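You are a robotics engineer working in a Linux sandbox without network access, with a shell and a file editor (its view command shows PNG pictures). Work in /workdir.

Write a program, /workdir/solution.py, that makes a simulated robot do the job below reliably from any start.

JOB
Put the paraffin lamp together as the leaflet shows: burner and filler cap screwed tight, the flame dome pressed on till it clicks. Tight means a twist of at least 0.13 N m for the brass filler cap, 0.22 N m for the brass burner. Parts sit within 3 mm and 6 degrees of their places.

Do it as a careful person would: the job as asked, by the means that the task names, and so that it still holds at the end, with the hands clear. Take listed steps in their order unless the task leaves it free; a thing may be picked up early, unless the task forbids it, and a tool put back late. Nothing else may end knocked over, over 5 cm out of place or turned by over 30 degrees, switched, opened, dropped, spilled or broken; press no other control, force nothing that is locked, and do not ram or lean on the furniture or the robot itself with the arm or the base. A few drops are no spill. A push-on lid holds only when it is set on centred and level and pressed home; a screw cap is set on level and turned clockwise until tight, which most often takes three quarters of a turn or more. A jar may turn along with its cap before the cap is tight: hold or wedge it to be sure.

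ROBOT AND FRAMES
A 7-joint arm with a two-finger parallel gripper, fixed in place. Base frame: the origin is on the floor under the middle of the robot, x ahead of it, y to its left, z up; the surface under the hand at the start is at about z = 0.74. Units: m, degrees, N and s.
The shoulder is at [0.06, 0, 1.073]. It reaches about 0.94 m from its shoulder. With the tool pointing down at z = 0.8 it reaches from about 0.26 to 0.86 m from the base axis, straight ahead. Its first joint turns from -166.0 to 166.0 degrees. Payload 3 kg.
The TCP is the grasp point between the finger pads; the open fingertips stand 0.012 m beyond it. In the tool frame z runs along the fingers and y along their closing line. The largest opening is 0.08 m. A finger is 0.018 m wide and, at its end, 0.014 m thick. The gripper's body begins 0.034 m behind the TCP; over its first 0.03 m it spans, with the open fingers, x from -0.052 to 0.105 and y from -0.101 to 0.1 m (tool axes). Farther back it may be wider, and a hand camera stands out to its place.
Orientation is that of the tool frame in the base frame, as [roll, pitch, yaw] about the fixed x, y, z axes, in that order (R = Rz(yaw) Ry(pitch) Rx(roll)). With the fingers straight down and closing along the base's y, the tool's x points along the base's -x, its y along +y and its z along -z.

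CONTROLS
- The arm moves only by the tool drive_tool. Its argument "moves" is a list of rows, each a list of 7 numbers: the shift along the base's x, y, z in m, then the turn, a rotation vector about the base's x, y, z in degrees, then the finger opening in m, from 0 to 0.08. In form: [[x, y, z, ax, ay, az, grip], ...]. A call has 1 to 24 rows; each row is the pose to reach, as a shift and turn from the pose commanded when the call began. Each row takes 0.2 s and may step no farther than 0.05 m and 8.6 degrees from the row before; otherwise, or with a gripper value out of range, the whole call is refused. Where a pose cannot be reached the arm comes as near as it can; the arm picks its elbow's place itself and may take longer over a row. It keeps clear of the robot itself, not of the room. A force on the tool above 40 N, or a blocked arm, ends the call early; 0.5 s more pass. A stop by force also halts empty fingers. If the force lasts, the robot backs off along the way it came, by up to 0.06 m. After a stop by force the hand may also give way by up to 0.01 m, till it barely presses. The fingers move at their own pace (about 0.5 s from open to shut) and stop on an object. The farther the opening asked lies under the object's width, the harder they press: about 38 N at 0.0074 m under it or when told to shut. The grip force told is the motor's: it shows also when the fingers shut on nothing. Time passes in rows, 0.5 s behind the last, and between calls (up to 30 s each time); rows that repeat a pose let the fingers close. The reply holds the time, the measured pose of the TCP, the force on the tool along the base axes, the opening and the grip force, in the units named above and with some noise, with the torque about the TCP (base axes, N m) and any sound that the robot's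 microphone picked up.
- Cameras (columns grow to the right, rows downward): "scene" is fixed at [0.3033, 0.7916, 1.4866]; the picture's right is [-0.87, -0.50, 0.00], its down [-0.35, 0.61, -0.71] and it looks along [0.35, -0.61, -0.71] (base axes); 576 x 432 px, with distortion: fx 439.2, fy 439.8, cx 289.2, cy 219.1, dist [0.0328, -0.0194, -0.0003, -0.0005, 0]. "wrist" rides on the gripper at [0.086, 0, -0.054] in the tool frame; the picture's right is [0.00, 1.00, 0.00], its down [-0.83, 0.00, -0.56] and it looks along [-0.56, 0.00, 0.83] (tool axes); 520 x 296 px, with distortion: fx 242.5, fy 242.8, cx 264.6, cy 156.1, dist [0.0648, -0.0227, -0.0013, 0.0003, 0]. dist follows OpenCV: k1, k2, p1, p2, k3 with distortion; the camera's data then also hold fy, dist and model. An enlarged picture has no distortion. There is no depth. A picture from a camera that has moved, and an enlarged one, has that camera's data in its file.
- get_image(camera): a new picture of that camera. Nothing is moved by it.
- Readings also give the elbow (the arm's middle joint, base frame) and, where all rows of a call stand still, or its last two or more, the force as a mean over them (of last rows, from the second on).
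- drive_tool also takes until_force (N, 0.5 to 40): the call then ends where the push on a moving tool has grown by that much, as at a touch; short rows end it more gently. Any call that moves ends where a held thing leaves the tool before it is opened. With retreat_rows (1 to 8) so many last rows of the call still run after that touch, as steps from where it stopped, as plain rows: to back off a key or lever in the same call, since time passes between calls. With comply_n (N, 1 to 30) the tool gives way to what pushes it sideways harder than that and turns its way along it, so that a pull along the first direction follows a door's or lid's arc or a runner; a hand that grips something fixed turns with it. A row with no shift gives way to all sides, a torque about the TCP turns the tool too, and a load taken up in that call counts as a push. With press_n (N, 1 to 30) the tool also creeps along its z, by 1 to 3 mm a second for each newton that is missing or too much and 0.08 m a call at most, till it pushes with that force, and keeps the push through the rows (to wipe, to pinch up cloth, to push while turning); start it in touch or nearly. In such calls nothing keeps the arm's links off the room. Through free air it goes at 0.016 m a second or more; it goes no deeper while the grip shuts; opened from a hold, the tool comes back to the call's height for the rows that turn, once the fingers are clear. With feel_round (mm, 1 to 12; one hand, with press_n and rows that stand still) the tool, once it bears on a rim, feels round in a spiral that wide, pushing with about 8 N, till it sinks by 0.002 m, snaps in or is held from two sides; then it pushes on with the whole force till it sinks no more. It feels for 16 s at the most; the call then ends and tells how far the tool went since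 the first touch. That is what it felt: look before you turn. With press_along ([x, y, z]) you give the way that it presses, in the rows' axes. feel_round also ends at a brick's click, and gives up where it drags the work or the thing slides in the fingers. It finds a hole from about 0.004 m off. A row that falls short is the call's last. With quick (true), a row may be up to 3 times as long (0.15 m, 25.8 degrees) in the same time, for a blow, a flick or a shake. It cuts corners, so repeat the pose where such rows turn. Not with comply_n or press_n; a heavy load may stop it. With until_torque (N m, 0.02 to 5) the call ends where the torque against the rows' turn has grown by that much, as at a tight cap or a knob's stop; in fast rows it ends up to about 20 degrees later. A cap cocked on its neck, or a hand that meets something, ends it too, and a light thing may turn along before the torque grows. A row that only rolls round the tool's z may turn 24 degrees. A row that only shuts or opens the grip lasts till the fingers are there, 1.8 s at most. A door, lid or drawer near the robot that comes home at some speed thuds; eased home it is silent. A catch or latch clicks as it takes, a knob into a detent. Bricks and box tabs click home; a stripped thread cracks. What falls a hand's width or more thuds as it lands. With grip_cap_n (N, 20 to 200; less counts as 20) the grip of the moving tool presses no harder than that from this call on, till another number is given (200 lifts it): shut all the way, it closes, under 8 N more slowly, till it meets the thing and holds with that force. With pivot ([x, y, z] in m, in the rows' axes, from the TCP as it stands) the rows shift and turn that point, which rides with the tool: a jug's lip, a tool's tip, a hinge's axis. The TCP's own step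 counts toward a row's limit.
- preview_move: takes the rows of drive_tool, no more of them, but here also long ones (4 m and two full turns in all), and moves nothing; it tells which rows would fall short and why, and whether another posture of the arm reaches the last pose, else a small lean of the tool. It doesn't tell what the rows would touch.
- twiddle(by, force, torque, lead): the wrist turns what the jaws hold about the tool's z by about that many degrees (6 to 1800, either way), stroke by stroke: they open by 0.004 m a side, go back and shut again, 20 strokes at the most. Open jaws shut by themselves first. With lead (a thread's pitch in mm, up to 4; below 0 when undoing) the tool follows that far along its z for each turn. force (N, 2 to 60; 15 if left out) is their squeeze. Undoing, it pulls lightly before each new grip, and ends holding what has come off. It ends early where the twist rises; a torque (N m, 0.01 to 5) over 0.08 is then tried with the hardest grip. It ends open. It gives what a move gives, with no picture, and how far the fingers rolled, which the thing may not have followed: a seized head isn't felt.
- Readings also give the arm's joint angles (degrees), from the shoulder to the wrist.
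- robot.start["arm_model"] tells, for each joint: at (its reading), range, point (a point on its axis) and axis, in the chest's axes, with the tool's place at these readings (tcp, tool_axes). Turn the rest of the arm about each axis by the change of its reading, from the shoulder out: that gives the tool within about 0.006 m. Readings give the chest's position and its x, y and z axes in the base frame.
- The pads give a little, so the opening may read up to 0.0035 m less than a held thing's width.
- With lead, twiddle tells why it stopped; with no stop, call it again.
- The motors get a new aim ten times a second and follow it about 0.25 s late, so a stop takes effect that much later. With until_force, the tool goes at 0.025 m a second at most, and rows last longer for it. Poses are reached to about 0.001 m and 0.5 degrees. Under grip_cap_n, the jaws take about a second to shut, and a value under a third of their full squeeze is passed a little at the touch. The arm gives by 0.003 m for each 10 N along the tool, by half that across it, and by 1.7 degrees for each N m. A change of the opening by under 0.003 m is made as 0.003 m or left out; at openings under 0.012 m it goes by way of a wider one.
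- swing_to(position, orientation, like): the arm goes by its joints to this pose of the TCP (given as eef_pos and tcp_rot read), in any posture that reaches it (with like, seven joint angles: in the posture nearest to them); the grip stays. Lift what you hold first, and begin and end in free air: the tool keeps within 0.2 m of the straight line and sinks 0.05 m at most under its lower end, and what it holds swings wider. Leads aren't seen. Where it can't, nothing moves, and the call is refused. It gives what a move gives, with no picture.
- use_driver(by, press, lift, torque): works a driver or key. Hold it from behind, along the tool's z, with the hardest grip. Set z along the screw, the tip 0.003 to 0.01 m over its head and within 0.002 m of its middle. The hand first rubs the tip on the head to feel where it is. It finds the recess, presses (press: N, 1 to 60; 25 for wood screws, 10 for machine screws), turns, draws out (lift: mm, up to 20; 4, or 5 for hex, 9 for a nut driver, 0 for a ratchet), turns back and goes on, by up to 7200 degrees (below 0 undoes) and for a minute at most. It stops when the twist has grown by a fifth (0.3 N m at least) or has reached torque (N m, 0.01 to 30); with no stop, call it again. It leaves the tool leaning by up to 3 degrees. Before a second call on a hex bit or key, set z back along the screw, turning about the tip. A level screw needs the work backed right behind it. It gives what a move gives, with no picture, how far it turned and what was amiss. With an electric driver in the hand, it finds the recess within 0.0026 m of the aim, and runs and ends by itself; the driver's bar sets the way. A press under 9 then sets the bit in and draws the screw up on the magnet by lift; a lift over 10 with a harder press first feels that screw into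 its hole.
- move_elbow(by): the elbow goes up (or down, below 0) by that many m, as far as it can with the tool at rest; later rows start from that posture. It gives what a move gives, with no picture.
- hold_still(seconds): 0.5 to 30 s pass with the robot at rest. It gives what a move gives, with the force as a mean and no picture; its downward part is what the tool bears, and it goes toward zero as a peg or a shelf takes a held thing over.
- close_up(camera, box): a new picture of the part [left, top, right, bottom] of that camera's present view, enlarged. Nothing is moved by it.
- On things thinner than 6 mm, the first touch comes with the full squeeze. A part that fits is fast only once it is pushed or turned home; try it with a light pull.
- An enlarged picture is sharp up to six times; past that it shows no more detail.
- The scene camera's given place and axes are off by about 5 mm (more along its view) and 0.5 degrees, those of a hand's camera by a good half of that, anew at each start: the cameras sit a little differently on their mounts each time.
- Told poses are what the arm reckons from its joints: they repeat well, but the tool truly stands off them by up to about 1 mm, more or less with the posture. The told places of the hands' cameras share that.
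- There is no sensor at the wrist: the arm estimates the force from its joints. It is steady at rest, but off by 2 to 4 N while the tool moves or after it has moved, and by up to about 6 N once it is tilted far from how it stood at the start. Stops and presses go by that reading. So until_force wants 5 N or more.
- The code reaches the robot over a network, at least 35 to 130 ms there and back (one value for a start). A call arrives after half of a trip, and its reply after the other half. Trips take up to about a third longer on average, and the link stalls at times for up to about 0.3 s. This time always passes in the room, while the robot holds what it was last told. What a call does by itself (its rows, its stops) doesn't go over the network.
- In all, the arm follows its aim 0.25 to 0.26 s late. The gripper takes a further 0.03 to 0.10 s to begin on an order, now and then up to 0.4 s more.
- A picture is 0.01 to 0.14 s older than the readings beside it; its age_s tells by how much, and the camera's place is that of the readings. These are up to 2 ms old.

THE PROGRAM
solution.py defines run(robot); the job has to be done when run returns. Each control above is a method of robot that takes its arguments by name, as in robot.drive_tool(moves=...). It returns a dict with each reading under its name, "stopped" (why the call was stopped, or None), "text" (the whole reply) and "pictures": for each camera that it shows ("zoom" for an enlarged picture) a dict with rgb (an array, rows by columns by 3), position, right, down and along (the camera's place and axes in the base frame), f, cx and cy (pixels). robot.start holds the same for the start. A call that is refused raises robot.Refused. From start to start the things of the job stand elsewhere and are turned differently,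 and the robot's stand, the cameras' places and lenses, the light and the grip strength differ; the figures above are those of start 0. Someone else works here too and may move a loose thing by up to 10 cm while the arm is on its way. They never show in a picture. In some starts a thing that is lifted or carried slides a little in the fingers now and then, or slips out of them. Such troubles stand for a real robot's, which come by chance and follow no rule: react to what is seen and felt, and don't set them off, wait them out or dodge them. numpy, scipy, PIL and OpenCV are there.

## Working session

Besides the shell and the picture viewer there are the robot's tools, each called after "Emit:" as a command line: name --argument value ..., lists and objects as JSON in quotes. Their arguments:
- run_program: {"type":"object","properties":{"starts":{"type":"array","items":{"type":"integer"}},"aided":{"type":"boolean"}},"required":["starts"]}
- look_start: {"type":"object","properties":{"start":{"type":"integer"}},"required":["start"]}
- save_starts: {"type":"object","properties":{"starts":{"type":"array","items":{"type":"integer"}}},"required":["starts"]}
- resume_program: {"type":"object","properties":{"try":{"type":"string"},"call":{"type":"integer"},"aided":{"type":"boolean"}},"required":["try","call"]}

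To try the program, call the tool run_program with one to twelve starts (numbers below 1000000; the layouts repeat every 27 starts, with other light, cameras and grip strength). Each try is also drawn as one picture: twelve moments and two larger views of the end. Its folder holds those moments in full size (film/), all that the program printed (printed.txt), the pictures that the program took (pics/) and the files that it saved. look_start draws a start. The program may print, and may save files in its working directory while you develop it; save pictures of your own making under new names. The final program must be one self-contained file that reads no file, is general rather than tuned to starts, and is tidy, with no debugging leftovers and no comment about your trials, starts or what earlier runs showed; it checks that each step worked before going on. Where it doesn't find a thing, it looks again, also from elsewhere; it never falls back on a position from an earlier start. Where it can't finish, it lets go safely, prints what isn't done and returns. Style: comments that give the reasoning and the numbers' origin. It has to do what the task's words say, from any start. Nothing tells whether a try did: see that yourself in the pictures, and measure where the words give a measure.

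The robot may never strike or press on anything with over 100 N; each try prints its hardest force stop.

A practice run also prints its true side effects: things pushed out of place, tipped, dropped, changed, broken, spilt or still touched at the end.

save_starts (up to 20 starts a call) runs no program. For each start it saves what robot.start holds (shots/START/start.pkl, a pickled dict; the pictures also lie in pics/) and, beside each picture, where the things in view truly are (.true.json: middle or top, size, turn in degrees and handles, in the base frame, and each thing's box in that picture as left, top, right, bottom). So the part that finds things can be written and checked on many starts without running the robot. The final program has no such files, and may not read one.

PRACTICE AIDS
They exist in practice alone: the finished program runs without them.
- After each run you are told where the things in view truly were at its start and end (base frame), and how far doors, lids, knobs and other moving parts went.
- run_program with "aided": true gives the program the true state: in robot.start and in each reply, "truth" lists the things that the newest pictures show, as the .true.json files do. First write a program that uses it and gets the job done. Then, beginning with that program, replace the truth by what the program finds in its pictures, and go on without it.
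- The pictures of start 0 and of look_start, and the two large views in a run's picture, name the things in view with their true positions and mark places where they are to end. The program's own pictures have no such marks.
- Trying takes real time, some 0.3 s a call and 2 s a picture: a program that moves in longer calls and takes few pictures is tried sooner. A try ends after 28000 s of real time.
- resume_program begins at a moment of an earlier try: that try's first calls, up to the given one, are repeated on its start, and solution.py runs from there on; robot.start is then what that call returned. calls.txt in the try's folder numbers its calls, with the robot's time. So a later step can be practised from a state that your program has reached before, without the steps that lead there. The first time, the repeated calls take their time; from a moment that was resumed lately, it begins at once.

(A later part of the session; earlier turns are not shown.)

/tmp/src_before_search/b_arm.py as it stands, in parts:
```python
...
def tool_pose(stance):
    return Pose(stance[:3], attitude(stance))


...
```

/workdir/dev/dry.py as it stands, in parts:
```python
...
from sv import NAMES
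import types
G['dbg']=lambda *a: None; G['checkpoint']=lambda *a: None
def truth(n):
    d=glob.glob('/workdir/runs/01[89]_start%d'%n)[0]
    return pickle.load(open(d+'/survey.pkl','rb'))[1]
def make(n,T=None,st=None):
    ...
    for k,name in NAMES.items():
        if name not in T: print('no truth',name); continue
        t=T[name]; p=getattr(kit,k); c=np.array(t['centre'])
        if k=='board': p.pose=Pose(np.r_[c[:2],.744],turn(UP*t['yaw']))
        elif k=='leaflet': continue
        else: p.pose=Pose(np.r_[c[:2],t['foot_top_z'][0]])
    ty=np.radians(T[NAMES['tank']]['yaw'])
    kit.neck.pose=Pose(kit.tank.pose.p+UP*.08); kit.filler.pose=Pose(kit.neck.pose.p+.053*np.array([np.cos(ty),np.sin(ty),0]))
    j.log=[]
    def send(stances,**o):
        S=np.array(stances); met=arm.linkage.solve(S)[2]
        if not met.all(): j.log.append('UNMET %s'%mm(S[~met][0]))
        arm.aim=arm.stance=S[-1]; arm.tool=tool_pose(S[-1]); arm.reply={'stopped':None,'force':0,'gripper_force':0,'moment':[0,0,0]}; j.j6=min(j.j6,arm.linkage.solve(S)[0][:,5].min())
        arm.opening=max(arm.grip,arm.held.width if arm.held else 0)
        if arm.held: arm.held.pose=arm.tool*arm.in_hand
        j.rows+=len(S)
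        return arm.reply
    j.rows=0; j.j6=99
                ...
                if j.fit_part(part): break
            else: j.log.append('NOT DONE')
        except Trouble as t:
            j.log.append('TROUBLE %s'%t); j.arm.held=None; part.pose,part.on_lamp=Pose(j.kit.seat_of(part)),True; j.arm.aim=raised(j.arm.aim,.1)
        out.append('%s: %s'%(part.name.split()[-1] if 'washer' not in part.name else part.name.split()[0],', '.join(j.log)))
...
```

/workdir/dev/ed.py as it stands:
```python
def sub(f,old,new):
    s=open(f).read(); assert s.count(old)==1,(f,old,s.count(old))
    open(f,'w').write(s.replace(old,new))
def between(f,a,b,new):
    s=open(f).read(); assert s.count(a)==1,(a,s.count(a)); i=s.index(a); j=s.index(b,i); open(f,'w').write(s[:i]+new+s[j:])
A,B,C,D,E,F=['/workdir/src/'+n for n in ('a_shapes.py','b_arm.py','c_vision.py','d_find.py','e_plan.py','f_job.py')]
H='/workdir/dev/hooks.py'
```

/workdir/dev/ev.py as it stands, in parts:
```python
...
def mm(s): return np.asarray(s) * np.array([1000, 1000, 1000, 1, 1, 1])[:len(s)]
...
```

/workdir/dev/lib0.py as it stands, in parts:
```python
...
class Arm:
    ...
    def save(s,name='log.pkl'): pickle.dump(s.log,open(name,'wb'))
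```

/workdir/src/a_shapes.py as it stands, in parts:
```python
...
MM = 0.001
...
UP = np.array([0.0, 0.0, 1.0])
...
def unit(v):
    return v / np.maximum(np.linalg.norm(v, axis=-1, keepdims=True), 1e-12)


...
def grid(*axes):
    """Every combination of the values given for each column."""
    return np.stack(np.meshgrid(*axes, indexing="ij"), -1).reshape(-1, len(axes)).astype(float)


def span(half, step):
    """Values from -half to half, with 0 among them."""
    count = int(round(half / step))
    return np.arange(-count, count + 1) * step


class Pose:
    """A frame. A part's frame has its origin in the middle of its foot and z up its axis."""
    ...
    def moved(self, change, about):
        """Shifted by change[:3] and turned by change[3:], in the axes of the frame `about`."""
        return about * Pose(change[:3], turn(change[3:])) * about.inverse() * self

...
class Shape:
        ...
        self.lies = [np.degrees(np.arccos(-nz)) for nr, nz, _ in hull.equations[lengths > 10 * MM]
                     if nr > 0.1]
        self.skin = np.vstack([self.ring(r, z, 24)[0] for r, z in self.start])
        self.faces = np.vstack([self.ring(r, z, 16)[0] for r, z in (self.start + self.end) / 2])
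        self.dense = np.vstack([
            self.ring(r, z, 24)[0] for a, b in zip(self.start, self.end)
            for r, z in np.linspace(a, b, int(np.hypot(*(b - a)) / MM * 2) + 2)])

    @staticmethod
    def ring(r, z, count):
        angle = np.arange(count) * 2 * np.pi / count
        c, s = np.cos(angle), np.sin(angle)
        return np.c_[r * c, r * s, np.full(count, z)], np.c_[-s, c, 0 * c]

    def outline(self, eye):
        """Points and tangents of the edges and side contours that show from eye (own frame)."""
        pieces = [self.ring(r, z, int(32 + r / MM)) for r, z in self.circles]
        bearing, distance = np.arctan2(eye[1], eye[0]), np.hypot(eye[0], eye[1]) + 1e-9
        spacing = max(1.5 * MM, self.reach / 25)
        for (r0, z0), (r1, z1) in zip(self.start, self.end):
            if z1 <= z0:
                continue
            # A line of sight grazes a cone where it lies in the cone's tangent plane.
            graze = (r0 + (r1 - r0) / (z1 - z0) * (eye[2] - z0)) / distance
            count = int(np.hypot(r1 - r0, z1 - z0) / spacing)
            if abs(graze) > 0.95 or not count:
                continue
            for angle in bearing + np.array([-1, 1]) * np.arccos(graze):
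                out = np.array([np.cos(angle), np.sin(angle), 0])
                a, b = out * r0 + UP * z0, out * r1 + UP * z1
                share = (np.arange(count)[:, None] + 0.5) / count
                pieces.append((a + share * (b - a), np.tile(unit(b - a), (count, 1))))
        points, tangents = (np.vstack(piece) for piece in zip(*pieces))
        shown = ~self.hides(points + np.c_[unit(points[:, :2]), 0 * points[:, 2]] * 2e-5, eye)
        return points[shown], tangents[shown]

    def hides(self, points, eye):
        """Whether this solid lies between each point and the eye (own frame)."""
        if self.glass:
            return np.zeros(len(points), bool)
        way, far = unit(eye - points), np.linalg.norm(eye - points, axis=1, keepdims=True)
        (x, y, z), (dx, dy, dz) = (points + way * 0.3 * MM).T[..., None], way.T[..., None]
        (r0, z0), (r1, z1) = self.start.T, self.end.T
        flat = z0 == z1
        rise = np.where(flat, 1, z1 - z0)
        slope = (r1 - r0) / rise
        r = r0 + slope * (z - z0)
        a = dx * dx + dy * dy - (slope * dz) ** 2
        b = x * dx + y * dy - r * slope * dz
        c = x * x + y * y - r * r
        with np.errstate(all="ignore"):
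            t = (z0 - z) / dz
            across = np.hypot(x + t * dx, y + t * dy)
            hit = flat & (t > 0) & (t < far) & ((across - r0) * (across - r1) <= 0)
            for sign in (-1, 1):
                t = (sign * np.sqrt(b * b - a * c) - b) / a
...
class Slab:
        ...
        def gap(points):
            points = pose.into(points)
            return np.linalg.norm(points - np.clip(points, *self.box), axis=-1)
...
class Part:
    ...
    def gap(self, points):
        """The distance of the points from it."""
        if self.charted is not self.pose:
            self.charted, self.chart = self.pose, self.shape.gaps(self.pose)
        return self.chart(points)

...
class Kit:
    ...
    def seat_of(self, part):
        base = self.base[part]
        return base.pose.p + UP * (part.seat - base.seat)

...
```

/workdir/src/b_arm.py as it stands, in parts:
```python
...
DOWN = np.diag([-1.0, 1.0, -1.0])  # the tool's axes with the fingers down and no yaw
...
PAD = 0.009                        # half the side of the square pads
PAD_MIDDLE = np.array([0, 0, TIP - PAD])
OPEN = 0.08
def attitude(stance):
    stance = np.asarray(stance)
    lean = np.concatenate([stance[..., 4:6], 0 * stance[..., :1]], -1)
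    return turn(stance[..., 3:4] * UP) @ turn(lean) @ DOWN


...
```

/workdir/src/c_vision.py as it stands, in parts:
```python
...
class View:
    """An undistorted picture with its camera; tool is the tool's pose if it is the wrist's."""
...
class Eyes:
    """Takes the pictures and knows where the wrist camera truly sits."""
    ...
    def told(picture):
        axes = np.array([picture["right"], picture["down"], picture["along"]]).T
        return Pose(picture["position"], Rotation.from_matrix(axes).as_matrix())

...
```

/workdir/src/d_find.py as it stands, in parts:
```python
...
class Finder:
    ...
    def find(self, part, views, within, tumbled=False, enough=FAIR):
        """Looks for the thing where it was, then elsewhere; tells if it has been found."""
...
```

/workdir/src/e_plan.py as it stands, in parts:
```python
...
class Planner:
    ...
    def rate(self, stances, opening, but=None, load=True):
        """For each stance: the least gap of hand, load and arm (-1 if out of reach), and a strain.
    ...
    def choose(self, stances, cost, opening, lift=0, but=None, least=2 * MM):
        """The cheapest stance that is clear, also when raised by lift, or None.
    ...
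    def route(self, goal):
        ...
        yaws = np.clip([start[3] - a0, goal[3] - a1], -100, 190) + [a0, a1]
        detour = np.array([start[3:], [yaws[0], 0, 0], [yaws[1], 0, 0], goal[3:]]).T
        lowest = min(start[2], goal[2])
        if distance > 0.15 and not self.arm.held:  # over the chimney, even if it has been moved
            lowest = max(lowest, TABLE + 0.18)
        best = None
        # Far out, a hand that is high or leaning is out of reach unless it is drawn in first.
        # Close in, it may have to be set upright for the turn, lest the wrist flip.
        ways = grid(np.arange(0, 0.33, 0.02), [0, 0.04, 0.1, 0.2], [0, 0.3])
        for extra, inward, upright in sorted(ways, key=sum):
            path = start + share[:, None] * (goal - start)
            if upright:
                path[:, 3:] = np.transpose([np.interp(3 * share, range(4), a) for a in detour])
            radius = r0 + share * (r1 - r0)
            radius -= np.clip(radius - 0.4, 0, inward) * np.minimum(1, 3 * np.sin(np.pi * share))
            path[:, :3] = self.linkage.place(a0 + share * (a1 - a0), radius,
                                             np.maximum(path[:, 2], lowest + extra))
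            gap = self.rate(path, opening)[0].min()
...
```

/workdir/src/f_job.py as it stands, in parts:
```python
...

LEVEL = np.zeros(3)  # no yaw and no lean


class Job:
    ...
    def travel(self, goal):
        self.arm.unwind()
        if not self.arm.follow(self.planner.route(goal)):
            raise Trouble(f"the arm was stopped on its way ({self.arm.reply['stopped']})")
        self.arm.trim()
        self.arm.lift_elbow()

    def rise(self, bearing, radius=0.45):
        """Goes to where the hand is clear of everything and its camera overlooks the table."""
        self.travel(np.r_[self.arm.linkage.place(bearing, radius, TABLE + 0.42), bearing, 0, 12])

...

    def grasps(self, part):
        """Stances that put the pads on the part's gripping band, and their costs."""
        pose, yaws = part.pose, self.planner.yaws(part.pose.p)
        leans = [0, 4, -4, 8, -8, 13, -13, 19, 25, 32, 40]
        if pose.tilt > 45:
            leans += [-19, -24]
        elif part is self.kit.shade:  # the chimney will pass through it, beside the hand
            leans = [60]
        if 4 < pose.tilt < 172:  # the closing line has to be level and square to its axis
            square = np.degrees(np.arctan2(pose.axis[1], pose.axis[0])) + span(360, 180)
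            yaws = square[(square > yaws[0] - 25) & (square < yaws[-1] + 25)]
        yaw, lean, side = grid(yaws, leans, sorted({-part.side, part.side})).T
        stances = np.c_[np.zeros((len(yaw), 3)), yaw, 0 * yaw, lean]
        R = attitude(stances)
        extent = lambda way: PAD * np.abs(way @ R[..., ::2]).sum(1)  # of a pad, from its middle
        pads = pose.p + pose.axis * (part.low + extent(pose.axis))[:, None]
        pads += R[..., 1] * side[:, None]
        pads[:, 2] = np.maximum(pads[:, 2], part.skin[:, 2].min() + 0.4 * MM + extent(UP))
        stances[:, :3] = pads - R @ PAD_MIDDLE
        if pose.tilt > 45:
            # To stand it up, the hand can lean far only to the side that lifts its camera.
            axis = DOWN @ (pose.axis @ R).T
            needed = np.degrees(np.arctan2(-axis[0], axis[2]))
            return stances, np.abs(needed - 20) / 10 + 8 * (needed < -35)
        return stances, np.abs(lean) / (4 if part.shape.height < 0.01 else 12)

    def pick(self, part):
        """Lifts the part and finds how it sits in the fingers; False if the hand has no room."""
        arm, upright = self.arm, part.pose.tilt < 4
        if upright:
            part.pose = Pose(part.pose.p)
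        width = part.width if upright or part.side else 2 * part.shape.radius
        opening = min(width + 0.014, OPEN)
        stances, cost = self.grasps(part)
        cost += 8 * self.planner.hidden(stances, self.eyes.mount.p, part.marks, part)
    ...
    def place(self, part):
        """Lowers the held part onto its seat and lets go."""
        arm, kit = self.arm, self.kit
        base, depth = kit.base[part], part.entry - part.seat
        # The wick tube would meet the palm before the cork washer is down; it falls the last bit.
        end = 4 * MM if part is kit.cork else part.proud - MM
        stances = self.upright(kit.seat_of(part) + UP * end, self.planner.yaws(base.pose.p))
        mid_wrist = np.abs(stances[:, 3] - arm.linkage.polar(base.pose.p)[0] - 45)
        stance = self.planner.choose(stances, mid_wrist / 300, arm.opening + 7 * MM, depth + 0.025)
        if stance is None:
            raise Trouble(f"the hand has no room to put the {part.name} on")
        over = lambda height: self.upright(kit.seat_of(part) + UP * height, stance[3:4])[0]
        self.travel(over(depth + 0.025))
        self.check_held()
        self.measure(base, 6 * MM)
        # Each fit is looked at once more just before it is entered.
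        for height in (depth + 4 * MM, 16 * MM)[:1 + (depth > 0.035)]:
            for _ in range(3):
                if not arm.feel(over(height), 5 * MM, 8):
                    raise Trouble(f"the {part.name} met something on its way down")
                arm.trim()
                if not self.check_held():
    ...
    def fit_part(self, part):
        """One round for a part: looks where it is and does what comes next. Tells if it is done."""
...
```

```bash
cd /workdir && cat > dev/layouts_extra.txt <<'EOF'
20: paraffin lamp tank middle [0.831, 0.164, 0.787], turned 105.0 degrees; small red washer middle [0.66, 0.162, 0.742], turned -175.0 degrees; wick tube middle [0.503, 0.498, 0.777], turned -94.0 degrees; cork washer middle [0.508, 0.093, 0.756], turned -117.0 degrees; shade ring middle [0.816, -0.051, 0.747], turned -149.0 degrees; chimney holder middle [0.407, 0.329, 0.748], turned 60.0 degrees; glass chimney middle [0.533, 0.289, 0.81], turned -123.0 degrees; lamp shade middle [0.768, -0.301, 0.789], turned -33.0 degrees; brass filler cap middle [0.624, -0.133, 0.748], turned -39.0 degrees; brass burner middle [0.844, 0.371, 0.757], turned 149.0 degrees; steel flame dome middle [0.774, 0.343, 0.751], turned -74.0 degrees; washer board middle [0.496, 0.071, 0.747], turned -117.0 degrees; wick block middle [0.63, 0.3, 0.763], turned -90.0 degrees
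21: paraffin lamp tank middle [0.69, 0.039, 0.787], turned -127.0 degrees; small red washer middle [0.555, 0.136, 0.742], turned -72.0 degrees; wick tube middle [0.433, 0.107, 0.777], turned 155.0 degrees; cork washer middle [0.601, -0.179, 0.756], turned -77.0 degrees; shade ring middle [0.748, -0.148, 0.747], turned 177.0 degrees; chimney holder middle [0.715, 0.323, 0.748], turned -117.0 degrees; glass chimney middle [0.685, 0.203, 0.81], turned -167.0 degrees; lamp shade middle [0.665, -0.371, 0.789], turned -136.0 degrees; brass filler cap middle [0.506, -0.142, 0.748], turned 103.0 degrees; brass burner middle [0.574, 0.313, 0.757], turned 165.0 degrees; steel flame dome middle [0.59, 0.483, 0.751], turned -55.0 degrees; wick block middle [0.58, 0.2, 0.763], turned -90.0 degrees; washer board middle [0.606, -0.204, 0.747], turned -77.0 degrees
22: paraffin lamp tank middle [0.818, 0.086, 0.787], turned 56.0 degrees; small red washer middle [0.591, 0.027, 0.742], turned 178.0 degrees; wick tube middle [0.737, 0.361, 0.777], turned -138.0 degrees; cork washer middle [0.504, -0.016, 0.756], turned -77.0 degrees; shade ring middle [0.821, -0.122, 0.747], turned -73.0 degrees; chimney holder middle [0.465, 0.244, 0.748], turned 155.0 degrees; glass chimney middle [0.776, 0.271, 0.81], turned -1.0 degrees; lamp shade middle [0.788, -0.33, 0.789], turned 109.0 degrees; brass filler cap middle [0.639, -0.017, 0.748], turned -39.0 degrees; brass burner middle [0.481, 0.066, 0.757], turned -96.0 degrees; steel flame dome middle [0.6, 0.101, 0.751], turned 144.0 degrees; wick block middle [0.63, 0.2, 0.763], turned -90.0 degrees; washer board middle [0.509, -0.041, 0.747], turned -77.0 degrees
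23: paraffin lamp tank middle [0.584, 0.152, 0.787], turned 35.0 degrees; small red washer middle [0.714, 0.073, 0.742], turned 13.0 degrees; wick tube middle [0.688, 0.448, 0.777], turned -75.0 degrees; cork washer middle [0.591, 0.003, 0.756], turned -87.0 degrees; shade ring middle [0.786, -0.041, 0.747], turned 171.0 degrees; chimney holder middle [0.772, 0.353, 0.748], turned -14.0 degrees; glass chimney middle [0.659, 0.514, 0.81], turned 94.0 degrees; lamp shade middle [0.717, -0.254, 0.789], turned -129.0 degrees; brass filler cap middle [0.512, -0.107, 0.748], turned 7.0 degrees; brass burner middle [0.5, 0.483, 0.757], turned -67.0 degrees; steel flame dome middle [0.785, 0.212, 0.751], turned 0.0 degrees; wick block middle [0.63, 0.3, 0.763], turned -90.0 degrees; washer board middle [0.593, -0.022, 0.747], turned -87.0 degrees
EOF
python - <<'EOF'
import re
f='/workdir/dev/dry.py'; s=open(f).read()
s=s.replace('''def truth(n):
''','''def tool_pose(s): return Pose(s[:3],attitude(s))
def truth(n):
    for l in open('/workdir/dev/layouts_extra.txt'):
        if l.startswith('%d:'%n):
            return {a.strip():dict(centre=eval(b),yaw=float(c),foot_top_z=[.754 if 'cork' in a else .74]) for a,b,c in re.findall(r'([a-z ]+) middle (\\[.*?\\]), turned (\\S+)',l)}
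''').replace("import types","import types,re,os")
s=s.replace('''    j.log=[]
    def send''','''    fl='/workdir/dev/leaf_%d.pkl'%n
    if not os.path.exists(fl):
        L=st['pictures']['scene']; K=np.array([[L['f'],0,L['cx']],[0,L['fy'],L['cy']],[0,0,1]]); K2=K.copy(); K2[1,1]=L['f']
        v=View(dict(L,rgb=cv2.undistort(L['rgb'],K,np.array(L['dist']),None,K2)),Eyes.told(L),j.eyes.grey['scene'])
        ok=j.finder.find(kit.leaflet,[v],0.2); pickle.dump((kit.leaflet.pose.p,kit.leaflet.pose.R) if ok else None,open(fl,'wb'))
    q=pickle.load(open(fl,'rb')); kit.leaflet.pose=q and Pose(*q)
    j.log=[]
    def send''')
open(f,'w').write(s)
EOF
python dev/dry.py 20 22; python - <<'EOF'
import sys; sys.path.insert(0,'/workdir/dev')
from dry import *
for n in range(24):
    j=make(n); k=j.kit; pol=j.arm.linkage.polar
    print(n,'tank r %.3f'%pol(k.tank.pose.p)[1],'max part r %.3f'%max(pol(p.pose.p)[1] for p in k.order),'min %.3f'%min(pol(p.pose.p)[1] for p in k.order),'leaflet',None if k.leaflet.pose is None else '%.3f'%k.leaflet.gap(k.tank.pose.p+UP*.1), j.arm.linkage.shoulder.round(3))
EOF
```

```text
L20 rows 2052 cpu 32 j6 19 |  | red: hid 0 gap 26 yaw -30 lean 0 | cap: hid 0 gap 37 yaw 70 lean 0, sweep 310 | tube: hid 0 gap 21 yaw -30 lean 0 | cork: hid 0 gap 46 yaw 20 lean 4 | burner: hid 0 gap 21 yaw 180 lean 25, sweep 310, sweep 125 | ring: hid 0 gap 43 yaw 68 lean 0 | holder: hid 0 gap 25 yaw -10 lean 4 | dome: hid 0 gap 20 yaw 50 lean -4 | chimney: hid 0 gap 23 yaw -30 lean 0 | shade: hid 0 gap 11 yaw 100 lean 60
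L22 rows 2011 cpu 29 j6 17 |  | red: hid 0 gap 24 yaw -50 lean 0 | cap: hid 0 gap 37 yaw 70 lean 0, sweep 310 | tube: hid 0 gap 21 yaw -50 lean 0 | cork: hid 0 gap 20 yaw 40 lean 4 | burner: hid 0 gap 38 yaw 10 lean 13, sweep 310, sweep 120 | ring: hid 0 gap 43 yaw 68 lean 0 | holder: hid 0 gap 32 yaw 10 lean 13 | dome: hid 0 gap 29 yaw 70 lean 0 | chimney: hid 0 gap 23 yaw -30 lean 0 | shade: hid 0 gap 11 yaw 110 lean 60
0 tank r 0.537 max part r 0.776 min 0.486 leaflet 0.319 [0.1 0.  1.1]
1 tank r 0.657 max part r 0.762 min 0.408 leaflet 0.186 [0.1 0.  1.1]
2 tank r 0.628 max part r 0.738 min 0.335 leaflet 0.182 [ 0.1 -0.   1.1]
no truth wick block
3 tank r 0.540 max part r 0.859 min 0.536 leaflet 0.374 [ 0.1 -0.   1.1]
4 tank r 0.741 max part r 0.771 min 0.473 leaflet 0.171 [ 0.1 -0.   1.1]
5 tank r 0.447 max part r 0.785 min 0.446 leaflet 0.388 [ 0.1 -0.   1.1]
6 tank r 0.647 max part r 0.833 min 0.580 leaflet 0.280 [0.1 0.  1.1]
no truth wick block
7 tank r 0.672 max part r 0.820 min 0.435 leaflet 0.236 [ 0.1 -0.   1.1]
8 tank r 0.628 max part r 0.837 min 0.342 leaflet 0.180 [0.1 0.  1.1]
9 tank r 0.652 max part r 0.826 min 0.406 leaflet 0.231 [0.1 0.  1.1]
10 tank r 0.581 max part r 0.727 min 0.395 leaflet 0.178 [0.1 0.  1.1]
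11 tank r 0.705 max part r 0.830 min 0.462 leaflet 0.142 [0.1 0.  1.1]
12 tank r 0.549 max part r 0.797 min 0.466 leaflet 0.365 [0.1 0.  1.1]
13 tank r 0.591 max part r 0.798 min 0.385 leaflet 0.245 [0.1 0.  1.1]
14 tank r 0.409 max part r 0.763 min 0.418 leaflet 0.356 [0.1 0.  1.1]
15 tank r 0.693 max part r 0.850 min 0.392 leaflet 0.204 [0.1 0.  1.1]
16 tank r 0.691 max part r 0.884 min 0.434 leaflet 0.191 [0.1 0.  1.1]
17 tank r 0.699 max part r 0.768 min 0.406 leaflet 0.163 [0.1 0.  1.1]
18 tank r 0.706 max part r 0.876 min 0.412 leaflet 0.186 [ 0.1 -0.   1.1]
19 tank r 0.689 max part r 0.819 min 0.398 leaflet 0.176 [0.1 0.  1.1]
20 tank r 0.788 max part r 0.867 min 0.458 leaflet 0.144 [ 0.1 -0.   1.1]
21 tank r 0.631 max part r 0.730 min 0.388 leaflet 0.194 [ 0.1 -0.   1.1]
22 tank r 0.763 max part r 0.799 min 0.426 leaflet 0.163 [ 0.1 -0.   1.1]
23 tank r 0.546 max part r 0.795 min 0.464 leaflet 0.318 [0.1 0.  1.1]
```

```bash
cd /workdir && cat > dev/stress.py <<'EOF'
"""planning with slides in the fingers and a shifted lamp"""
import sys; sys.path.insert(0,'/workdir/dev')
from dry import *
names=sys.argv[1].split(','); outs=[float(x) for x in sys.argv[2].split(',')]
for n in map(int,sys.argv[3:]):
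  for out in outs:
    res=[]
    for name in names:
      for slide,tw in ((0,0),(4,5),(8.5,-5),(16,0)):
        j=make(n); kit,arm=j.kit,j.arm; part=getattr(kit,name)
        d=np.r_[unit((kit.tank.pose.p-arm.linkage.shoulder)[:2])*out,0]
        for p in (kit.tank,kit.neck,kit.filler): p.pose=Pose(p.pose.p+d)
        if kit.leaflet.pose: kit.leaflet.pose=Pose(kit.leaflet.pose.p+d,kit.leaflet.pose.R)
        for p in kit.order[:kit.order.index(part)]: p.pose,p.on_lamp=Pose(kit.seat_of(p)),True
        j.rise(j.bearing); j.log=[]
        pick=j.pick
        def pick2(p):
            r=pick(p)
            if r:
                ih=arm.in_hand.moved([0,0,0,0,tw,0],Pose(PAD_MIDDLE)); arm.in_hand=Pose(ih.p-ih.axis*slide*MM,ih.R); p.pose=arm.tool*arm.in_hand
            return r
        j.pick=pick2
        try:
            for _ in range(5):
                if j.fit_part(part): break
            else: j.log.append('NOT DONE')
        except Trouble as t: j.log.append('TROUBLE %s'%t)
        res.append('%s/%g: %s'%(name,slide,', '.join(re.sub(r'hid.*lean','lean',l) for l in j.log)))
    print('L%d +%g |'%(n,out),' | '.join(res),flush=True)
EOF
python dev/stress.py chimney,shade 0,0.03 20 22
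cat > /tmp/e1.py <<'EOF'
import sys; sys.path.insert(0,'/workdir/dev')
from ed import *
between(F, "    def grasps(self, part):", "    def pick(self, part):", '''    @staticmethod
    def holds(part, pose, yaws, leans):
        """Stances that put the pads on the gripping band of the part in that pose."""
        yaw, lean, side = grid(yaws, leans, sorted({-part.side, part.side})).T
        stances = np.c_[np.zeros((len(yaw), 3)), yaw, 0 * yaw, lean]
        R = attitude(stances)
        extent = lambda way: PAD * np.abs(way @ R[..., ::2]).sum(1)  # of a pad, from its middle
        pads = pose.p + pose.axis * (part.low + extent(pose.axis))[:, None]
        pads += R[..., 1] * side[:, None]
        ground = pose.out(part.shape.skin)[:, 2].min()
        pads[:, 2] = np.maximum(pads[:, 2], ground + 0.4 * MM + extent(UP))
        stances[:, :3] = pads - R @ PAD_MIDDLE
        return stances

    def grasps(self, part):
        """Stances in which the part can be gripped, and their costs."""
        pose, yaws = part.pose, self.planner.yaws(part.pose.p)
        leans = [0, 4, -4, 8, -8, 13, -13, 19, 25, 32, 40]
        if pose.tilt > 45:
            leans += [-19, -24]
        elif part is self.kit.shade:  # the chimney will pass through it, beside the hand
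            leans = [60]
        if 4 < pose.tilt < 172:  # the closing line has to be level and square to its axis
            square = np.degrees(np.arctan2(pose.axis[1], pose.axis[0])) + span(360, 180)
            yaws = square[(square > yaws[0] - 25) & (square < yaws[-1] + 25)]
        stances = self.holds(part, pose, yaws, leans)
        if pose.tilt > 45:
            # To stand it up, the hand can lean far only to the side that lifts its camera.
            axis = DOWN @ (pose.axis @ attitude(stances)).T
            needed = np.degrees(np.arctan2(-axis[0], axis[2]))
            return stances, np.abs(needed - 20) / 10 + 8 * (needed < -35)
        # The same lean has to reach over the lamp, even if the part slides down by 20 mm.
        over = Pose(self.kit.tank.pose.p + UP * (part.entry + HOVER + 0.02))
        later = self.planner.yaws(over.p)
        gaps, strain = self.planner.rate(self.holds(part, over, later, leans), OPEN, but=part)
        strain = np.where(gaps > 0, strain, 6).reshape(len(later), -1).min(0)
        per_lean = 1 / 4 if part.shape.height < 0.01 else 1 / 12  # a leaning pad misses a thin part
        return stances, np.abs(stances[:, 5]) * per_lean + np.tile(strain, len(yaws))

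''')
sub(F, "LEVEL = np.zeros(3)  # no yaw and no lean\n", "LEVEL = np.zeros(3)  # no yaw and no lean\nHOVER = 0.025        # a part is carried this far over what it is to be put on\n")
sub(F, "        stance = self.planner.choose(stances, mid_wrist / 300, arm.opening + 7 * MM, depth + 0.025)\n", "        stance = self.planner.choose(stances, mid_wrist / 300, arm.opening + 7 * MM, depth + HOVER)\n")
sub(F, "        self.travel(over(depth + 0.025))\n", "        self.travel(over(depth + HOVER))\n")
sub(E, '''        ways = grid(np.arange(0, 0.33, 0.02), [0, 0.04, 0.1, 0.2], [0, 0.3])
''', '''        extras = np.r_[np.arange(0, 0.33, 0.02), max(start[2], goal[2], lowest) - lowest]
        ways = grid(extras, [0, 0.04, 0.1, 0.2], [0, 0.3])
''')
EOF
python /tmp/e1.py; echo; python dev/stress.py chimney,shade 0,0.03 20 22
```

```text
L20 +0 | chimney/0: lean 0 | chimney/4: lean 0 | chimney/8.5: lean 0 | chimney/16: lean 0, TROUBLE the hand has no room to put the glass chimney on | shade/0: lean 60 | shade/4: lean 60, TROUBLE the hand has no room to put the shade on | shade/8.5: lean 60 | shade/16: lean 60
L20 +0.03 | chimney/0: lean 0, TROUBLE the hand has no room to put the glass chimney on | chimney/4: lean 0, TROUBLE the hand has no room to put the glass chimney on | chimney/8.5: lean 0, TROUBLE the hand has no room to put the glass chimney on | chimney/16: lean 0, TROUBLE the hand has no room to put the glass chimney on | shade/0: lean 60 | shade/4: lean 60, TROUBLE the hand has no room to put the shade on | shade/8.5: lean 60 | shade/16: lean 60
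L22 +0 | chimney/0: lean 0 | chimney/4: lean 0 | chimney/8.5: lean 0 | chimney/16: lean 0 | shade/0: lean 60 | shade/4: lean 60, TROUBLE the hand has no room to put the shade on | shade/8.5: lean 60 | shade/16: lean 60
L22 +0.03 | chimney/0: lean 0, TROUBLE the hand has no room to put the glass chimney on | chimney/4: lean 0 | chimney/8.5: lean 0 | chimney/16: lean 0, TROUBLE the hand has no room to put the glass chimney on | shade/0: lean 60 | shade/4: lean 60, TROUBLE the hand has no room to put the shade on | shade/8.5: lean 60 | shade/16: lean 60

L20 +0 | chimney/0: lean 4 | chimney/4: lean 4 | chimney/8.5: lean 4 | chimney/16: lean 4 | shade/0: lean 60 | shade/4: lean 60, TROUBLE the hand has no room to put the shade on | shade/8.5: lean 60 | shade/16: lean 60
L20 +0.03 | chimney/0: lean 13 | chimney/4: lean 13 | chimney/8.5: lean 13 | chimney/16: lean 13 | shade/0: lean 60 | shade/4: lean 60, TROUBLE the hand has no room to put the shade on | shade/8.5: lean 60 | shade/16: lean 60
L22 +0 | chimney/0: lean 0 | chimney/4: lean 0 | chimney/8.5: lean 0 | chimney/16: lean 0 | shade/0: lean 60 | shade/4: lean 60, TROUBLE the hand has no room to put the shade on | shade/8.5: lean 60 | shade/16: lean 60
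L22 +0.03 | chimney/0: lean 8 | chimney/4: lean 8 | chimney/8.5: lean 8 | chimney/16: lean 8 | shade/0: lean 60 | shade/4: lean 60, TROUBLE the hand has no room to put the shade on | shade/8.5: lean 60 | shade/16: lean 60
```

```bash
cd /workdir && for d in runs/03[4-9]_start*; do grep -h -E "held shade \[" $d/printed.txt | tr -s ' ' | cut -d' ' -f4-14 | tr '\n' '|' | cut -c1-260; echo; done | grep . ; python dev/stress.py red,cap,wick,cork,burner,ring,holder,dome 0 20 14
```

```text
[0.3 0.2 0.3] [-0.1 0.3 -0.1] share 0.89 was 0.88 o|[-0.6 0.1 1.3] [-0. 0.4 -0.1] share 0.93 was 0.36 o|[-0. 0. -0.] [-0. -0. -0.] share 0.90 was 0.90 o|[-0.2 -0.3 -0.5] [ 0.1 -0.3 0.1] share 0.75 was 0.76|
[0.1 0.1 0.1] [-0. 0.1 -0. ] share 0.94 was 0.95|[-0. 0. 0.1] [0. 0. 0.] share 0.97 was 0.96 o|[ 0. -0. 0.1] [0. 0. 0.] share 0.98 was 0.98|[-0. 0.1 0.2] [-0. 0.1 -0. ] share 0.94 was 0.95|
[ 0.1 -0.1 -0.1] [ 0. -0. 0.1] share 0.92 was|[ 0. -0. -0.1] [-0. -0. -0.] share 0.94 was 0.94|[ 0.1 -0.1 0. ] [0. 0.1 0. ] share 0.96|[-0.1 -0. 0. ] [ 0. -0. 0.] share 0.81 was|
[ 0. -0.1 -0.1] [ 0. -0. 0.1] share 0.92 was|[ 0.2 -0.2 0.2] [0. 0.2 0.1] share 0.96 was 0.95|[ 0.2 -0.2 0.2] [0.1 0.2 0.1] share 0.96 was 0.96|[-0. -0. -0.2] [ 0. -0.1 0. ] share 0.75 was|
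[0.1 0.1 0.1] [-0. 0.1 -0.1] share 0.92 was 0.92 o|[0.1 0.1 0.1] [-0. 0.1 -0.1] share 0.98 was 0.97 o|[0.1 0.1 0.2] [-0. 0.1 -0.1] share 0.98 was 0.98 o|[ 0.1 0. -0.1] [-0. -0. -0.] share 0.83 was 0.82|
[ 0.6 -0.4 0.8] [0.1 0.6 0.2] share 1.00 was 0.90|[ 0.6 -0.2 0.8] [0.1 0.6 0.1] share 0.92 was 0.90|[ 0.6 -0.3 1. ] [0.1 0.7 0.1] share 0.94 was|[ 0.1 -0.1 0.3] [-0. 0.2 -0. ] share 0.61 was|
[0.2 0.2 0.2] [-0.1 0.2 -0.1] share 0.91 was 0.91 o|[0.2 0.3 0.2] [-0.1 0.2 -0.1] share 0.97 was 0.97 o|[0.2 0.3 0.2] [-0.1 0.2 -0.2] share 0.97 was 0.97 o|[-0.2 -0.3 -0.6] [ 0.1 -0.3 0.2] share 0.83 was 0.80|
[0.4 0.4 0.4] [-0.1 0.3 -0.2] share 0.90 was 0.81 o|[0.4 0.6 0.5] [-0.2 0.4 -0.3] share 0.95 was 0.85 o|[0.4 0.6 0.5] [-0.2 0.4 -0.4] share 0.95 was 0.86 o|[0.2 0. 0.1] [-0. 0.1 -0. ] share 0.74 was 0.74|
[ 0.1 -0. 0.1] [0. 0.1 0. ] share 0.95 was|[ 0.1 -0.1 0.1] [0. 0.1 0.1] share 0.94 was 0.95|[ 0.1 -0. 0.1] [0. 0.1 0. ] share 0.96 was|[ 0.2 -0.1 -0.1] [0. 0. 0.1] share 0.77 was 0.78|
[0.2 0.1 0.3] [-0. 0.3 -0.1] share 0.94 was 0.94 o|[-0.4 0.1 0.6] [-0. 0.3 -0.1] share 0.96 was 0.50 o|[ 0. 0.1 -0. ] [-0. 0. -0.] share 0.95 was|[-0.1 -0. -0.1] [ 0. -0.1 0. ] share 0.83 was|
[0.4 0. 0.5] [-0. 0.4 -0. ] share 0.93 was 0.92|[-0.4 0.1 0.9] [-0. 0.4 -0. ] share 0.95 was 0.43|[-0. 0.1 -0. ] [-0. -0. -0.] share 0.94 was 0.94|[-7.3 -0.3 -4.8] [ 0. -4.7 0.1] share 0.64 was 0.27|[1.9 0.4 6.8] [-0. 4.1 -0.1] share 0.86 was 0.52 o|[-0.1 0. -
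[0.5 0.1 0.6] [-0. 0.5 -0.1] share 0.93 was 0.92 o|[0.5 0. 0.6] [-0. 0.5 -0. ] share 0.90 was 0.89|[0.5 0. 0.6] [-0. 0.5 -0. ] share 0.88 was 0.88|[-0.7 -0.1 1.1] [0. 0.2 0.1] share 0.74 was 0.40 o|[0.3 0. 0.5] [-0. 0.4 -0. ] share 0.79 was 0.76|
[ 0.2 -0.1 0.2] [0. 0.2 0.1] share 0.96 was 0.96|[ 0.2 -0.1 0.3] [0. 0.2 0. ] share 0.96 was|[ 0.2 -0.1 0.3] [0. 0.2 0. ] share 0.95 was|[-4.6 -0.4 2.3] [ 0.1 -0.1 0.2] share 0.76 was 0.15|[-0. 0. -0.] [ 0. -0. 0.] share 0.83 was 0.84|
[0.2 0.1 0.2] [-0. 0.2 -0.1] share 0.93 was 0.93 o|[0.2 0.1 0.2] [-0. 0.2 -0.1] share 0.93 was 0.94 o|[0.2 0.1 0.3] [-0. 0.2 -0.1] share 0.93 was 0.94 o|[-1.6 -0.2 -0.2] [ 0.1 -0.7 0.1] share 0.67 was 0.24|[0.3 0.2 0.4] [-0.1 0.3 -0.1] share 0.72 was 0.67 o|
L20 +0 | red/0: lean 0 | red/4: lean 0 | red/8.5: lean 0 | red/16: lean 0 | cap/0: lean 0, sweep 310 | cap/4: lean 0, sweep 310 | cap/8.5: lean 0, sweep 310 | cap/16: lean 0, sweep 310 | wick/0: lean 0 | wick/4: lean 0 | wick/8.5: lean 0 | wick/16: lean 0 | cork/0: lean 4 | cork/4: lean 4 | cork/8.5: lean 4 | cork/16: lean 4 | burner/0: lean 25, sweep 310, sweep 125 | burner/4: lean 25, sweep 310, sweep 125 | burner/8.5: lean 25, sweep 310, sweep 125 | burner/16: lean 25, sweep 310, sweep 125 | ring/0: lean 0 | ring/4: lean 0 | ring/8.5: lean 0 | ring/16: lean 0 | holder/0: lean 4 | holder/4: lean 4 | holder/8.5: lean 4 | holder/16: lean 4 | dome/0: lean -4 | dome/4: lean -4 | dome/8.5: lean -4 | dome/16: lean -4
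L14 +0 | red/0: lean 4 | red/4: lean 4, UNMET [407.5  75.6 836.   52.3   0.   -1. ], UNMET [407.5  75.6 836.   52.3   0.   -1. ] | red/8.5: lean 4 | red/16: lean 4 | cap/0: lean 8, sweep 310 | cap/4: lean 8, sweep 310 | cap/8.5: lean 8, sweep 310 | cap/16: lean 8, sweep 310 | wick/0: lean 0 | wick/4: lean 0 | wick/8.5: lean 0 | wick/16: lean 0 | cork/0: lean 4 | cork/4: lean 4 | cork/8.5: lean 4 | cork/16: lean 4 | burner/0: lean 4, sweep 310, sweep 120 | burner/4: lean 4, sweep 310, sweep 120 | burner/8.5: lean 4, sweep 310, sweep 120 | burner/16: lean 4, sweep 310, sweep 120 | ring/0: lean 0 | ring/4: lean 0 | ring/8.5: lean 0 | ring/16: lean 0 | holder/0: lean 13 | holder/4: lean 13 | holder/8.5: lean 13 | holder/16: lean 13 | dome/0: lean 0 | dome/4: lean 0 | dome/8.5: lean 0 | dome/16: lean 0
```

```bash
cd /workdir && (python dev/dry.py 0 1 2 3 4 5 6 7 8 9 10 11 > /tmp/d1.txt 2>&1 & python dev/dry.py 12 13 14 15 16 17 18 19 20 21 22 23 > /tmp/d2.txt 2>&1; wait); cat /tmp/d1.txt /tmp/d2.txt | sed -E 's/hid [0-9]+ gap ([0-9]+) yaw -?[0-9]+ lean/g\1 l/g; s/, sweep / s/g' | cut -c1-260
```

```text
L0 rows 1977 cpu 30 j6 16 |  | red: g38 l 0 | cap: g36 l 0 s310 | tube: g21 l 0 | cork: g33 l 0 | burner: g28 l 0 s310 s125 | ring: g43 l 0 | holder: g36 l 0 | dome: g27 l 0 | chimney: g23 l 0 | shade: g11 l 60
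L1 rows 1998 cpu 29 j6 20 |  | red: g9 l 0 | cap: g37 l 13 s310 | tube: g22 l 8 | cork: g46 l 8 | burner: g24 l 0 s310 s120 | ring: g42 l 0 | holder: g15 l 0 | dome: g36 l 0 | chimney: g23 l 0 | shade: g11 l 60
L2 rows 2027 cpu 29 j6 18 |  | red: g43 l 13 | cap: g37 l 13 s310 | tube: g21 l 0 | cork: g26 l 4 | burner: g23 l 13 s310 s120 | ring: g43 l 0 | holder: g22 l 4 | dome: g14 l -4 | chimney: g23 l 0 | shade: g11 l 60
no truth wick block
L3 rows 2027 cpu 32 j6 19 |  | red: g34 l 0 | cap: g31 l 0 s310 | tube: g21 l 0 | cork: g27 l 0 | burner: g38 l 0 s310 s125 | ring: g43 l 0 | holder: g36 l 0 | dome: g36 l 0 | chimney: g20 l 19 | shade: g11 l 60
L4 rows 1975 cpu 28 j6 19 |  | red: g14 l 0 | cap: g20 l 0 s310 | tube: g20 l 0 | cork: g46 l 0 | burner: g38 l 0 s310 s120 | ring: g43 l 0 | holder: g32 l 13 | dome: g9 l -4 | chimney: g23 l 0 | shade: g11 l 60
L5 rows 2012 cpu 28 j6 16 |  | red: g29 l 0 | cap: g37 l 13 s310 | tube: g18 l -4 | cork: g21 l 0 | burner: g38 l 0 s310 s125 | ring: g43 l 0 | holder: g36 l 0 | dome: g36 l 0 | chimney: g23 l 0 | shade: g11 l 60
L6 rows 2005 cpu 28 j6 23 |  | red: g9 l 0 | cap: g30 l 0 s310 | tube: g21 l 0 | cork: g19 l 0 | burner: g38 l 0 s310 s120 | ring: g43 l 0 | holder: g29 l 0 | dome: g15 l -4 | chimney: g21 l -13 | shade: g11 l 60
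no truth wick block
L7 rows 2006 cpu 29 j6 16 |  | red: g4 l 0 | cap: g37 l 0 s310 | tube: g20 l 0 | cork: g46 l 4 | burner: g39 l -8 s310 s120 | ring: g43 l 0 | holder: g36 l 0 | dome: g35 l -13 | chimney: g23 l 0 | shade: g11 l 60
L8 rows 2026 cpu 29 j6 22 |  | red: g46 l 0 | cap: g34 l 25 s310 | tube: g22 l 4 | cork: g46 l 0 | burner: g17 l 13 s310 s120 | ring: g34 l 0 | holder: g26 l 8 | dome: g36 l 0 | chimney: g23 l 0 | shade: g11 l 60
L9 rows 1999 cpu 29 j6 16 |  | red: g42 l 4 | cap: g37 l 0 s310 | tube: g23 l 13 | cork: g46 l 4 | burner: g16 l 0 s310 s120 | ring: g43 l 0 | holder: g29 l -4 | dome: g26 l -4 | chimney: g23 l 0 | shade: g11 l 60
L10 rows 1970 cpu 30 j6 17 |  | red: g28 l 8 | cap: g37 l 0 s310 | tube: g21 l 0 | cork: g46 l 4 | burner: g18 l 0 s310 s125 | ring: g29 l 0 | holder: g30 l 19 | dome: g35 l 13 | chimney: g23 l 0 | shade: g11 l 60
L11 rows 2043 cpu 29 j6 19 |  | red: g17 l 0 | cap: g28 l 8 s310 | tube: g22 l -4 | cork: g46 l 4 | burner: g37 l 0 s310 s125 | ring: g20 l 0 | holder: g10 l 32 | dome: g20 l 0 | chimney: g23 l 0 | shade: g11 l 60
L12 rows 1993 cpu 30 j6 19 |  | red: g7 l 0 | cap: g37 l -4 s310 | tube: g21 l 0 | cork: g30 l 4 | burner: g32 l 0 s310 s120 | ring: g43 l 0 | holder: g31 l 0 | dome: g36 l 0 | chimney: g23 l 0 | shade: g11 l 60
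L13 rows 2005 cpu 29 j6 20 |  | red: g15 l -4 | cap: g36 l 19 s310 | tube: g22 l 8 | cork: g46 l 4 | burner: g32 l 13 s310 s125 | ring: g31 l 0 | holder: g36 l 0 | dome: g36 l 0 | chimney: g23 l 0 | shade: g11 l 60
L14 rows 1968 cpu 29 j6 17 |  | red: g46 l 4 | cap: g27 l 8 s310 | tube: g21 l 0 | cork: g24 l 4 | burner: g28 l 4 s310 s120 | ring: g43 l 0 | holder: g32 l 13 | dome: g36 l 0 | chimney: g23 l 0 | shade: g11 l 60
L15 rows 2018 cpu 30 j6 15 |  | red: g35 l 0 | cap: g37 l 0 s310 | tube: g21 l 0 | cork: g46 l 8 | burner: g22 l 0 s310 s120 | ring: g43 l 0 | holder: g23 l 8 | dome: g36 l 0 | chimney: g23 l 0 | shade: g11 l 60
L16 rows 2067 cpu 29 j6 17 |  | red: g33 l 0 | cap: g37 l 13 s310 | tube: g22 l 8 | cork: g46 l 0 | burner: g38 l 0 s310 s120 | ring: g37 l 0 | holder: g32 l 13 | dome: g19 l 0 | chimney: g19 l 32 | shade: g11 l 60
L17 rows 2004 cpu 27 j6 16 |  | red: g38 l 8 | cap: g37 l 0 s310 | tube: g21 l 0 | cork: g46 l 4 | burner: g35 l 0 s310 s125 | ring: g31 l 0 | holder: g20 l 0 | dome: g36 l 0 | chimney: g23 l 0 | shade: g11 l 60
L18 rows 2005 cpu 27 j6 19 |  | red: g34 l 0 | cap: g28 l 13 s310 | tube: g21 l 0 | cork: g46 l 0 | burner: g38 l 0 s310 s125 | ring: g43 l 0 | holder: g32 l 13 | dome: g22 l 32 | chimney: g23 l 0 | shade: g11 l 60
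L19 rows 2013 cpu 28 j6 19 |  | red: g21 l 0 | cap: g29 l 19 s310 | tube: g21 l 0 | cork: g46 l 4 | burner: g38 l 0 s310 s125 | ring: g21 l 0 | holder: g36 l 0 | dome: g35 l -13 | chimney: g23 l 0 | shade: g11 l 60
L20 rows 2065 cpu 25 j6 19 |  | red: g26 l 0 | cap: g37 l 0 s310 | tube: g21 l 0 | cork: g46 l 4 | burner: g21 l 25 s310 s125 | ring: g43 l 0 | holder: g25 l 4 | dome: g20 l -4 | chimney: g23 l 4 | shade: g11 l 60
L21 rows 1988 cpu 29 j6 17 |  | red: g11 l 0 | cap: g34 l 13 s310 | tube: g23 l 13 | cork: g46 l 0 | burner: g35 l 0 s310 s120 | ring: g43 l 0 | holder: g33 l 0 | dome: g36 l 0 | chimney: g23 l 0 | shade: g11 l 60
L22 rows 2008 cpu 26 j6 17 |  | red: g24 l 0 | cap: g37 l 0 s310 | tube: g21 l 0 | cork: g20 l 4 | burner: g38 l 13 s310 s120 | ring: g43 l 0 | holder: g32 l 13 | dome: g29 l 0 | chimney: g23 l 0 | shade: g11 l 60
L23 rows 2007 cpu 34 j6 18 |  | red: g29 l 0 | cap: g37 l 13 s310 | tube: g11 l -4 | cork: g24 l 0 | burner: g34 l 0 s310 s120 | ring: g43 l 0 | holder: g23 l -4 | dome: g31 l 0 | chimney: g23 l 0 | shade: g11 l 60
```

```bash
cd /workdir && python - <<'EOF'
from PIL import Image
ims=[Image.open('runs/041_start%d/film.png'%n).crop((0,600,1280,1000)) for n in (21,22,23)]
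M=Image.new('RGB',(1280,1200))
for k,i in enumerate(ims): M.paste(i,(0,400*k))
M.save('dev/m1.png'); print('ok')
EOF
```

```text
ok
```

View /workdir/dev/m1.png

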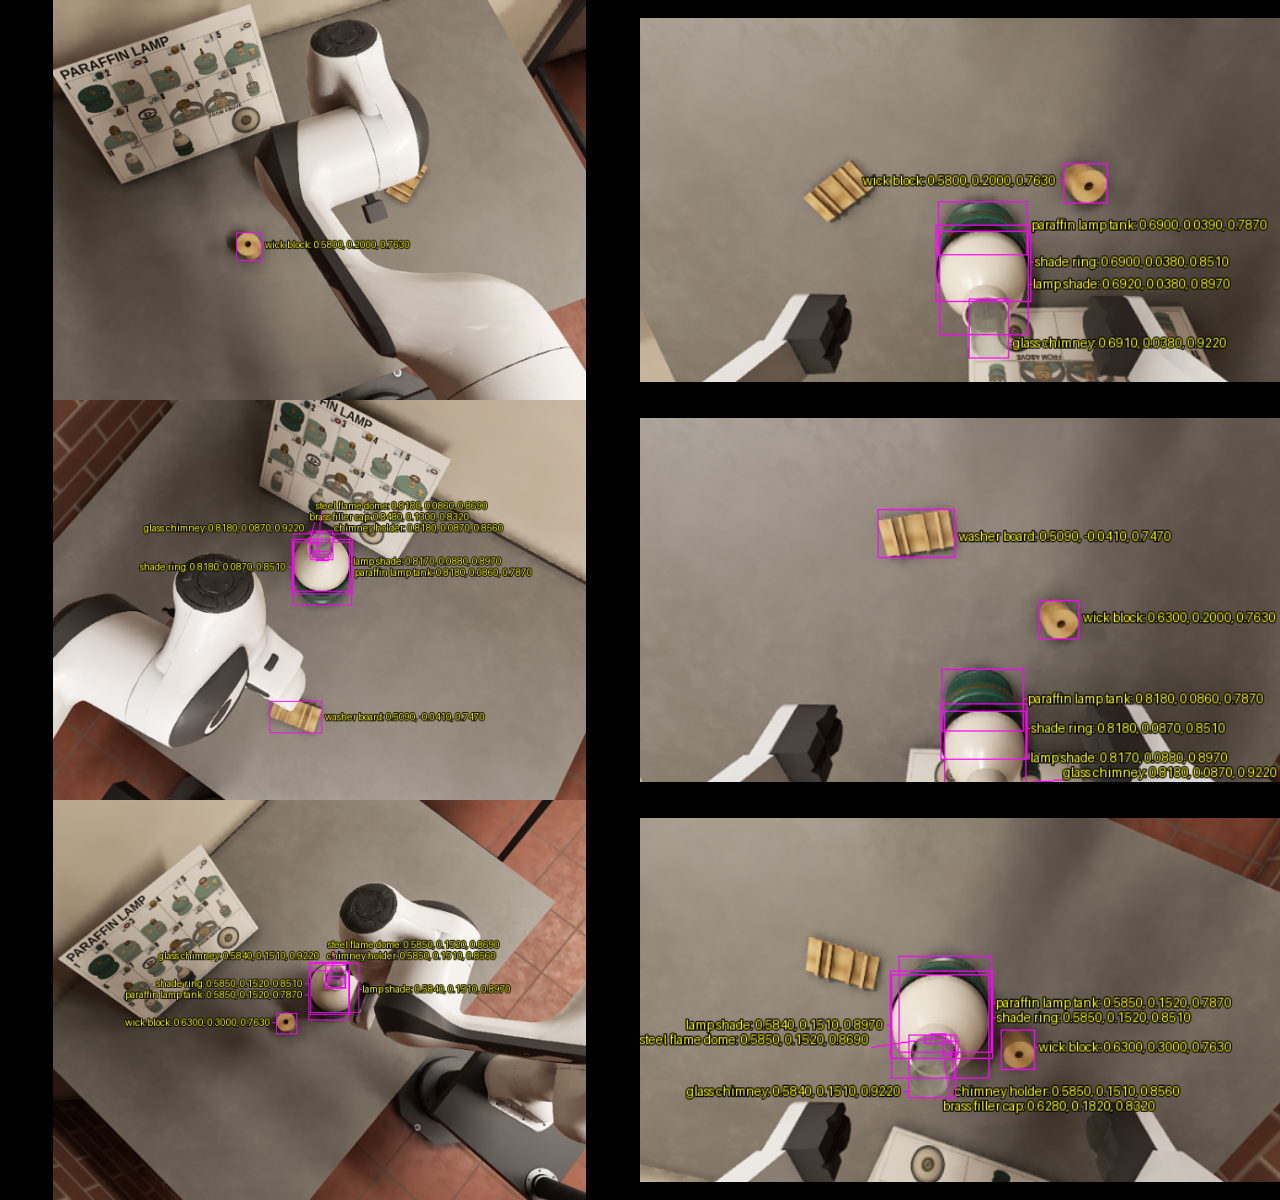

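```bash
cd /workdir && sed -e 's/for slide,tw in ((0,0),(4,5),(8.5,-5),(16,0)):/for slide,tw in [(s,0) for s in (-3,-1,1,2,3,5,7,9,11,13)]:/' dev/stress.py > dev/stress2.py && python dev/stress2.py chimney 0 20; mkdir -p /tmp/keep && cp src/*.py /tmp/keep/ && cp /tmp/src_bak/*.py src/ && python dev/stress2.py chimney 0 20; cp /tmp/keep/*.py src/ && grep -c HOVER src/f_job.py
```

```text
L20 +0 | chimney/-3: lean 4 | chimney/-1: lean 4 | chimney/1: lean 4 | chimney/2: lean 4 | chimney/3: lean 4 | chimney/5: lean 4 | chimney/7: lean 4 | chimney/9: lean 4 | chimney/11: lean 4 | chimney/13: lean 4
L20 +0 | chimney/-3: lean 0 | chimney/-1: lean 0 | chimney/1: lean 0 | chimney/2: lean 0, TROUBLE there is no clear way for the arm | chimney/3: lean 0, TROUBLE the hand has no room to put the glass chimney on | chimney/5: lean 0, TROUBLE the hand has no room to put the glass chimney on | chimney/7: lean 0, TROUBLE the hand has no room to put the glass chimney on | chimney/9: lean 0, TROUBLE the hand has no room to put the glass chimney on | chimney/11: lean 0, TROUBLE the hand has no room to put the glass chimney on | chimney/13: lean 0, TROUBLE the hand has no room to put the glass chimney on
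4
```

```bash
cd /workdir && python dev/final.py
```

```text
1773 lines
unused: []
unused local outline {'eye'}
unused local hides {'eye'}
dev words: []
```

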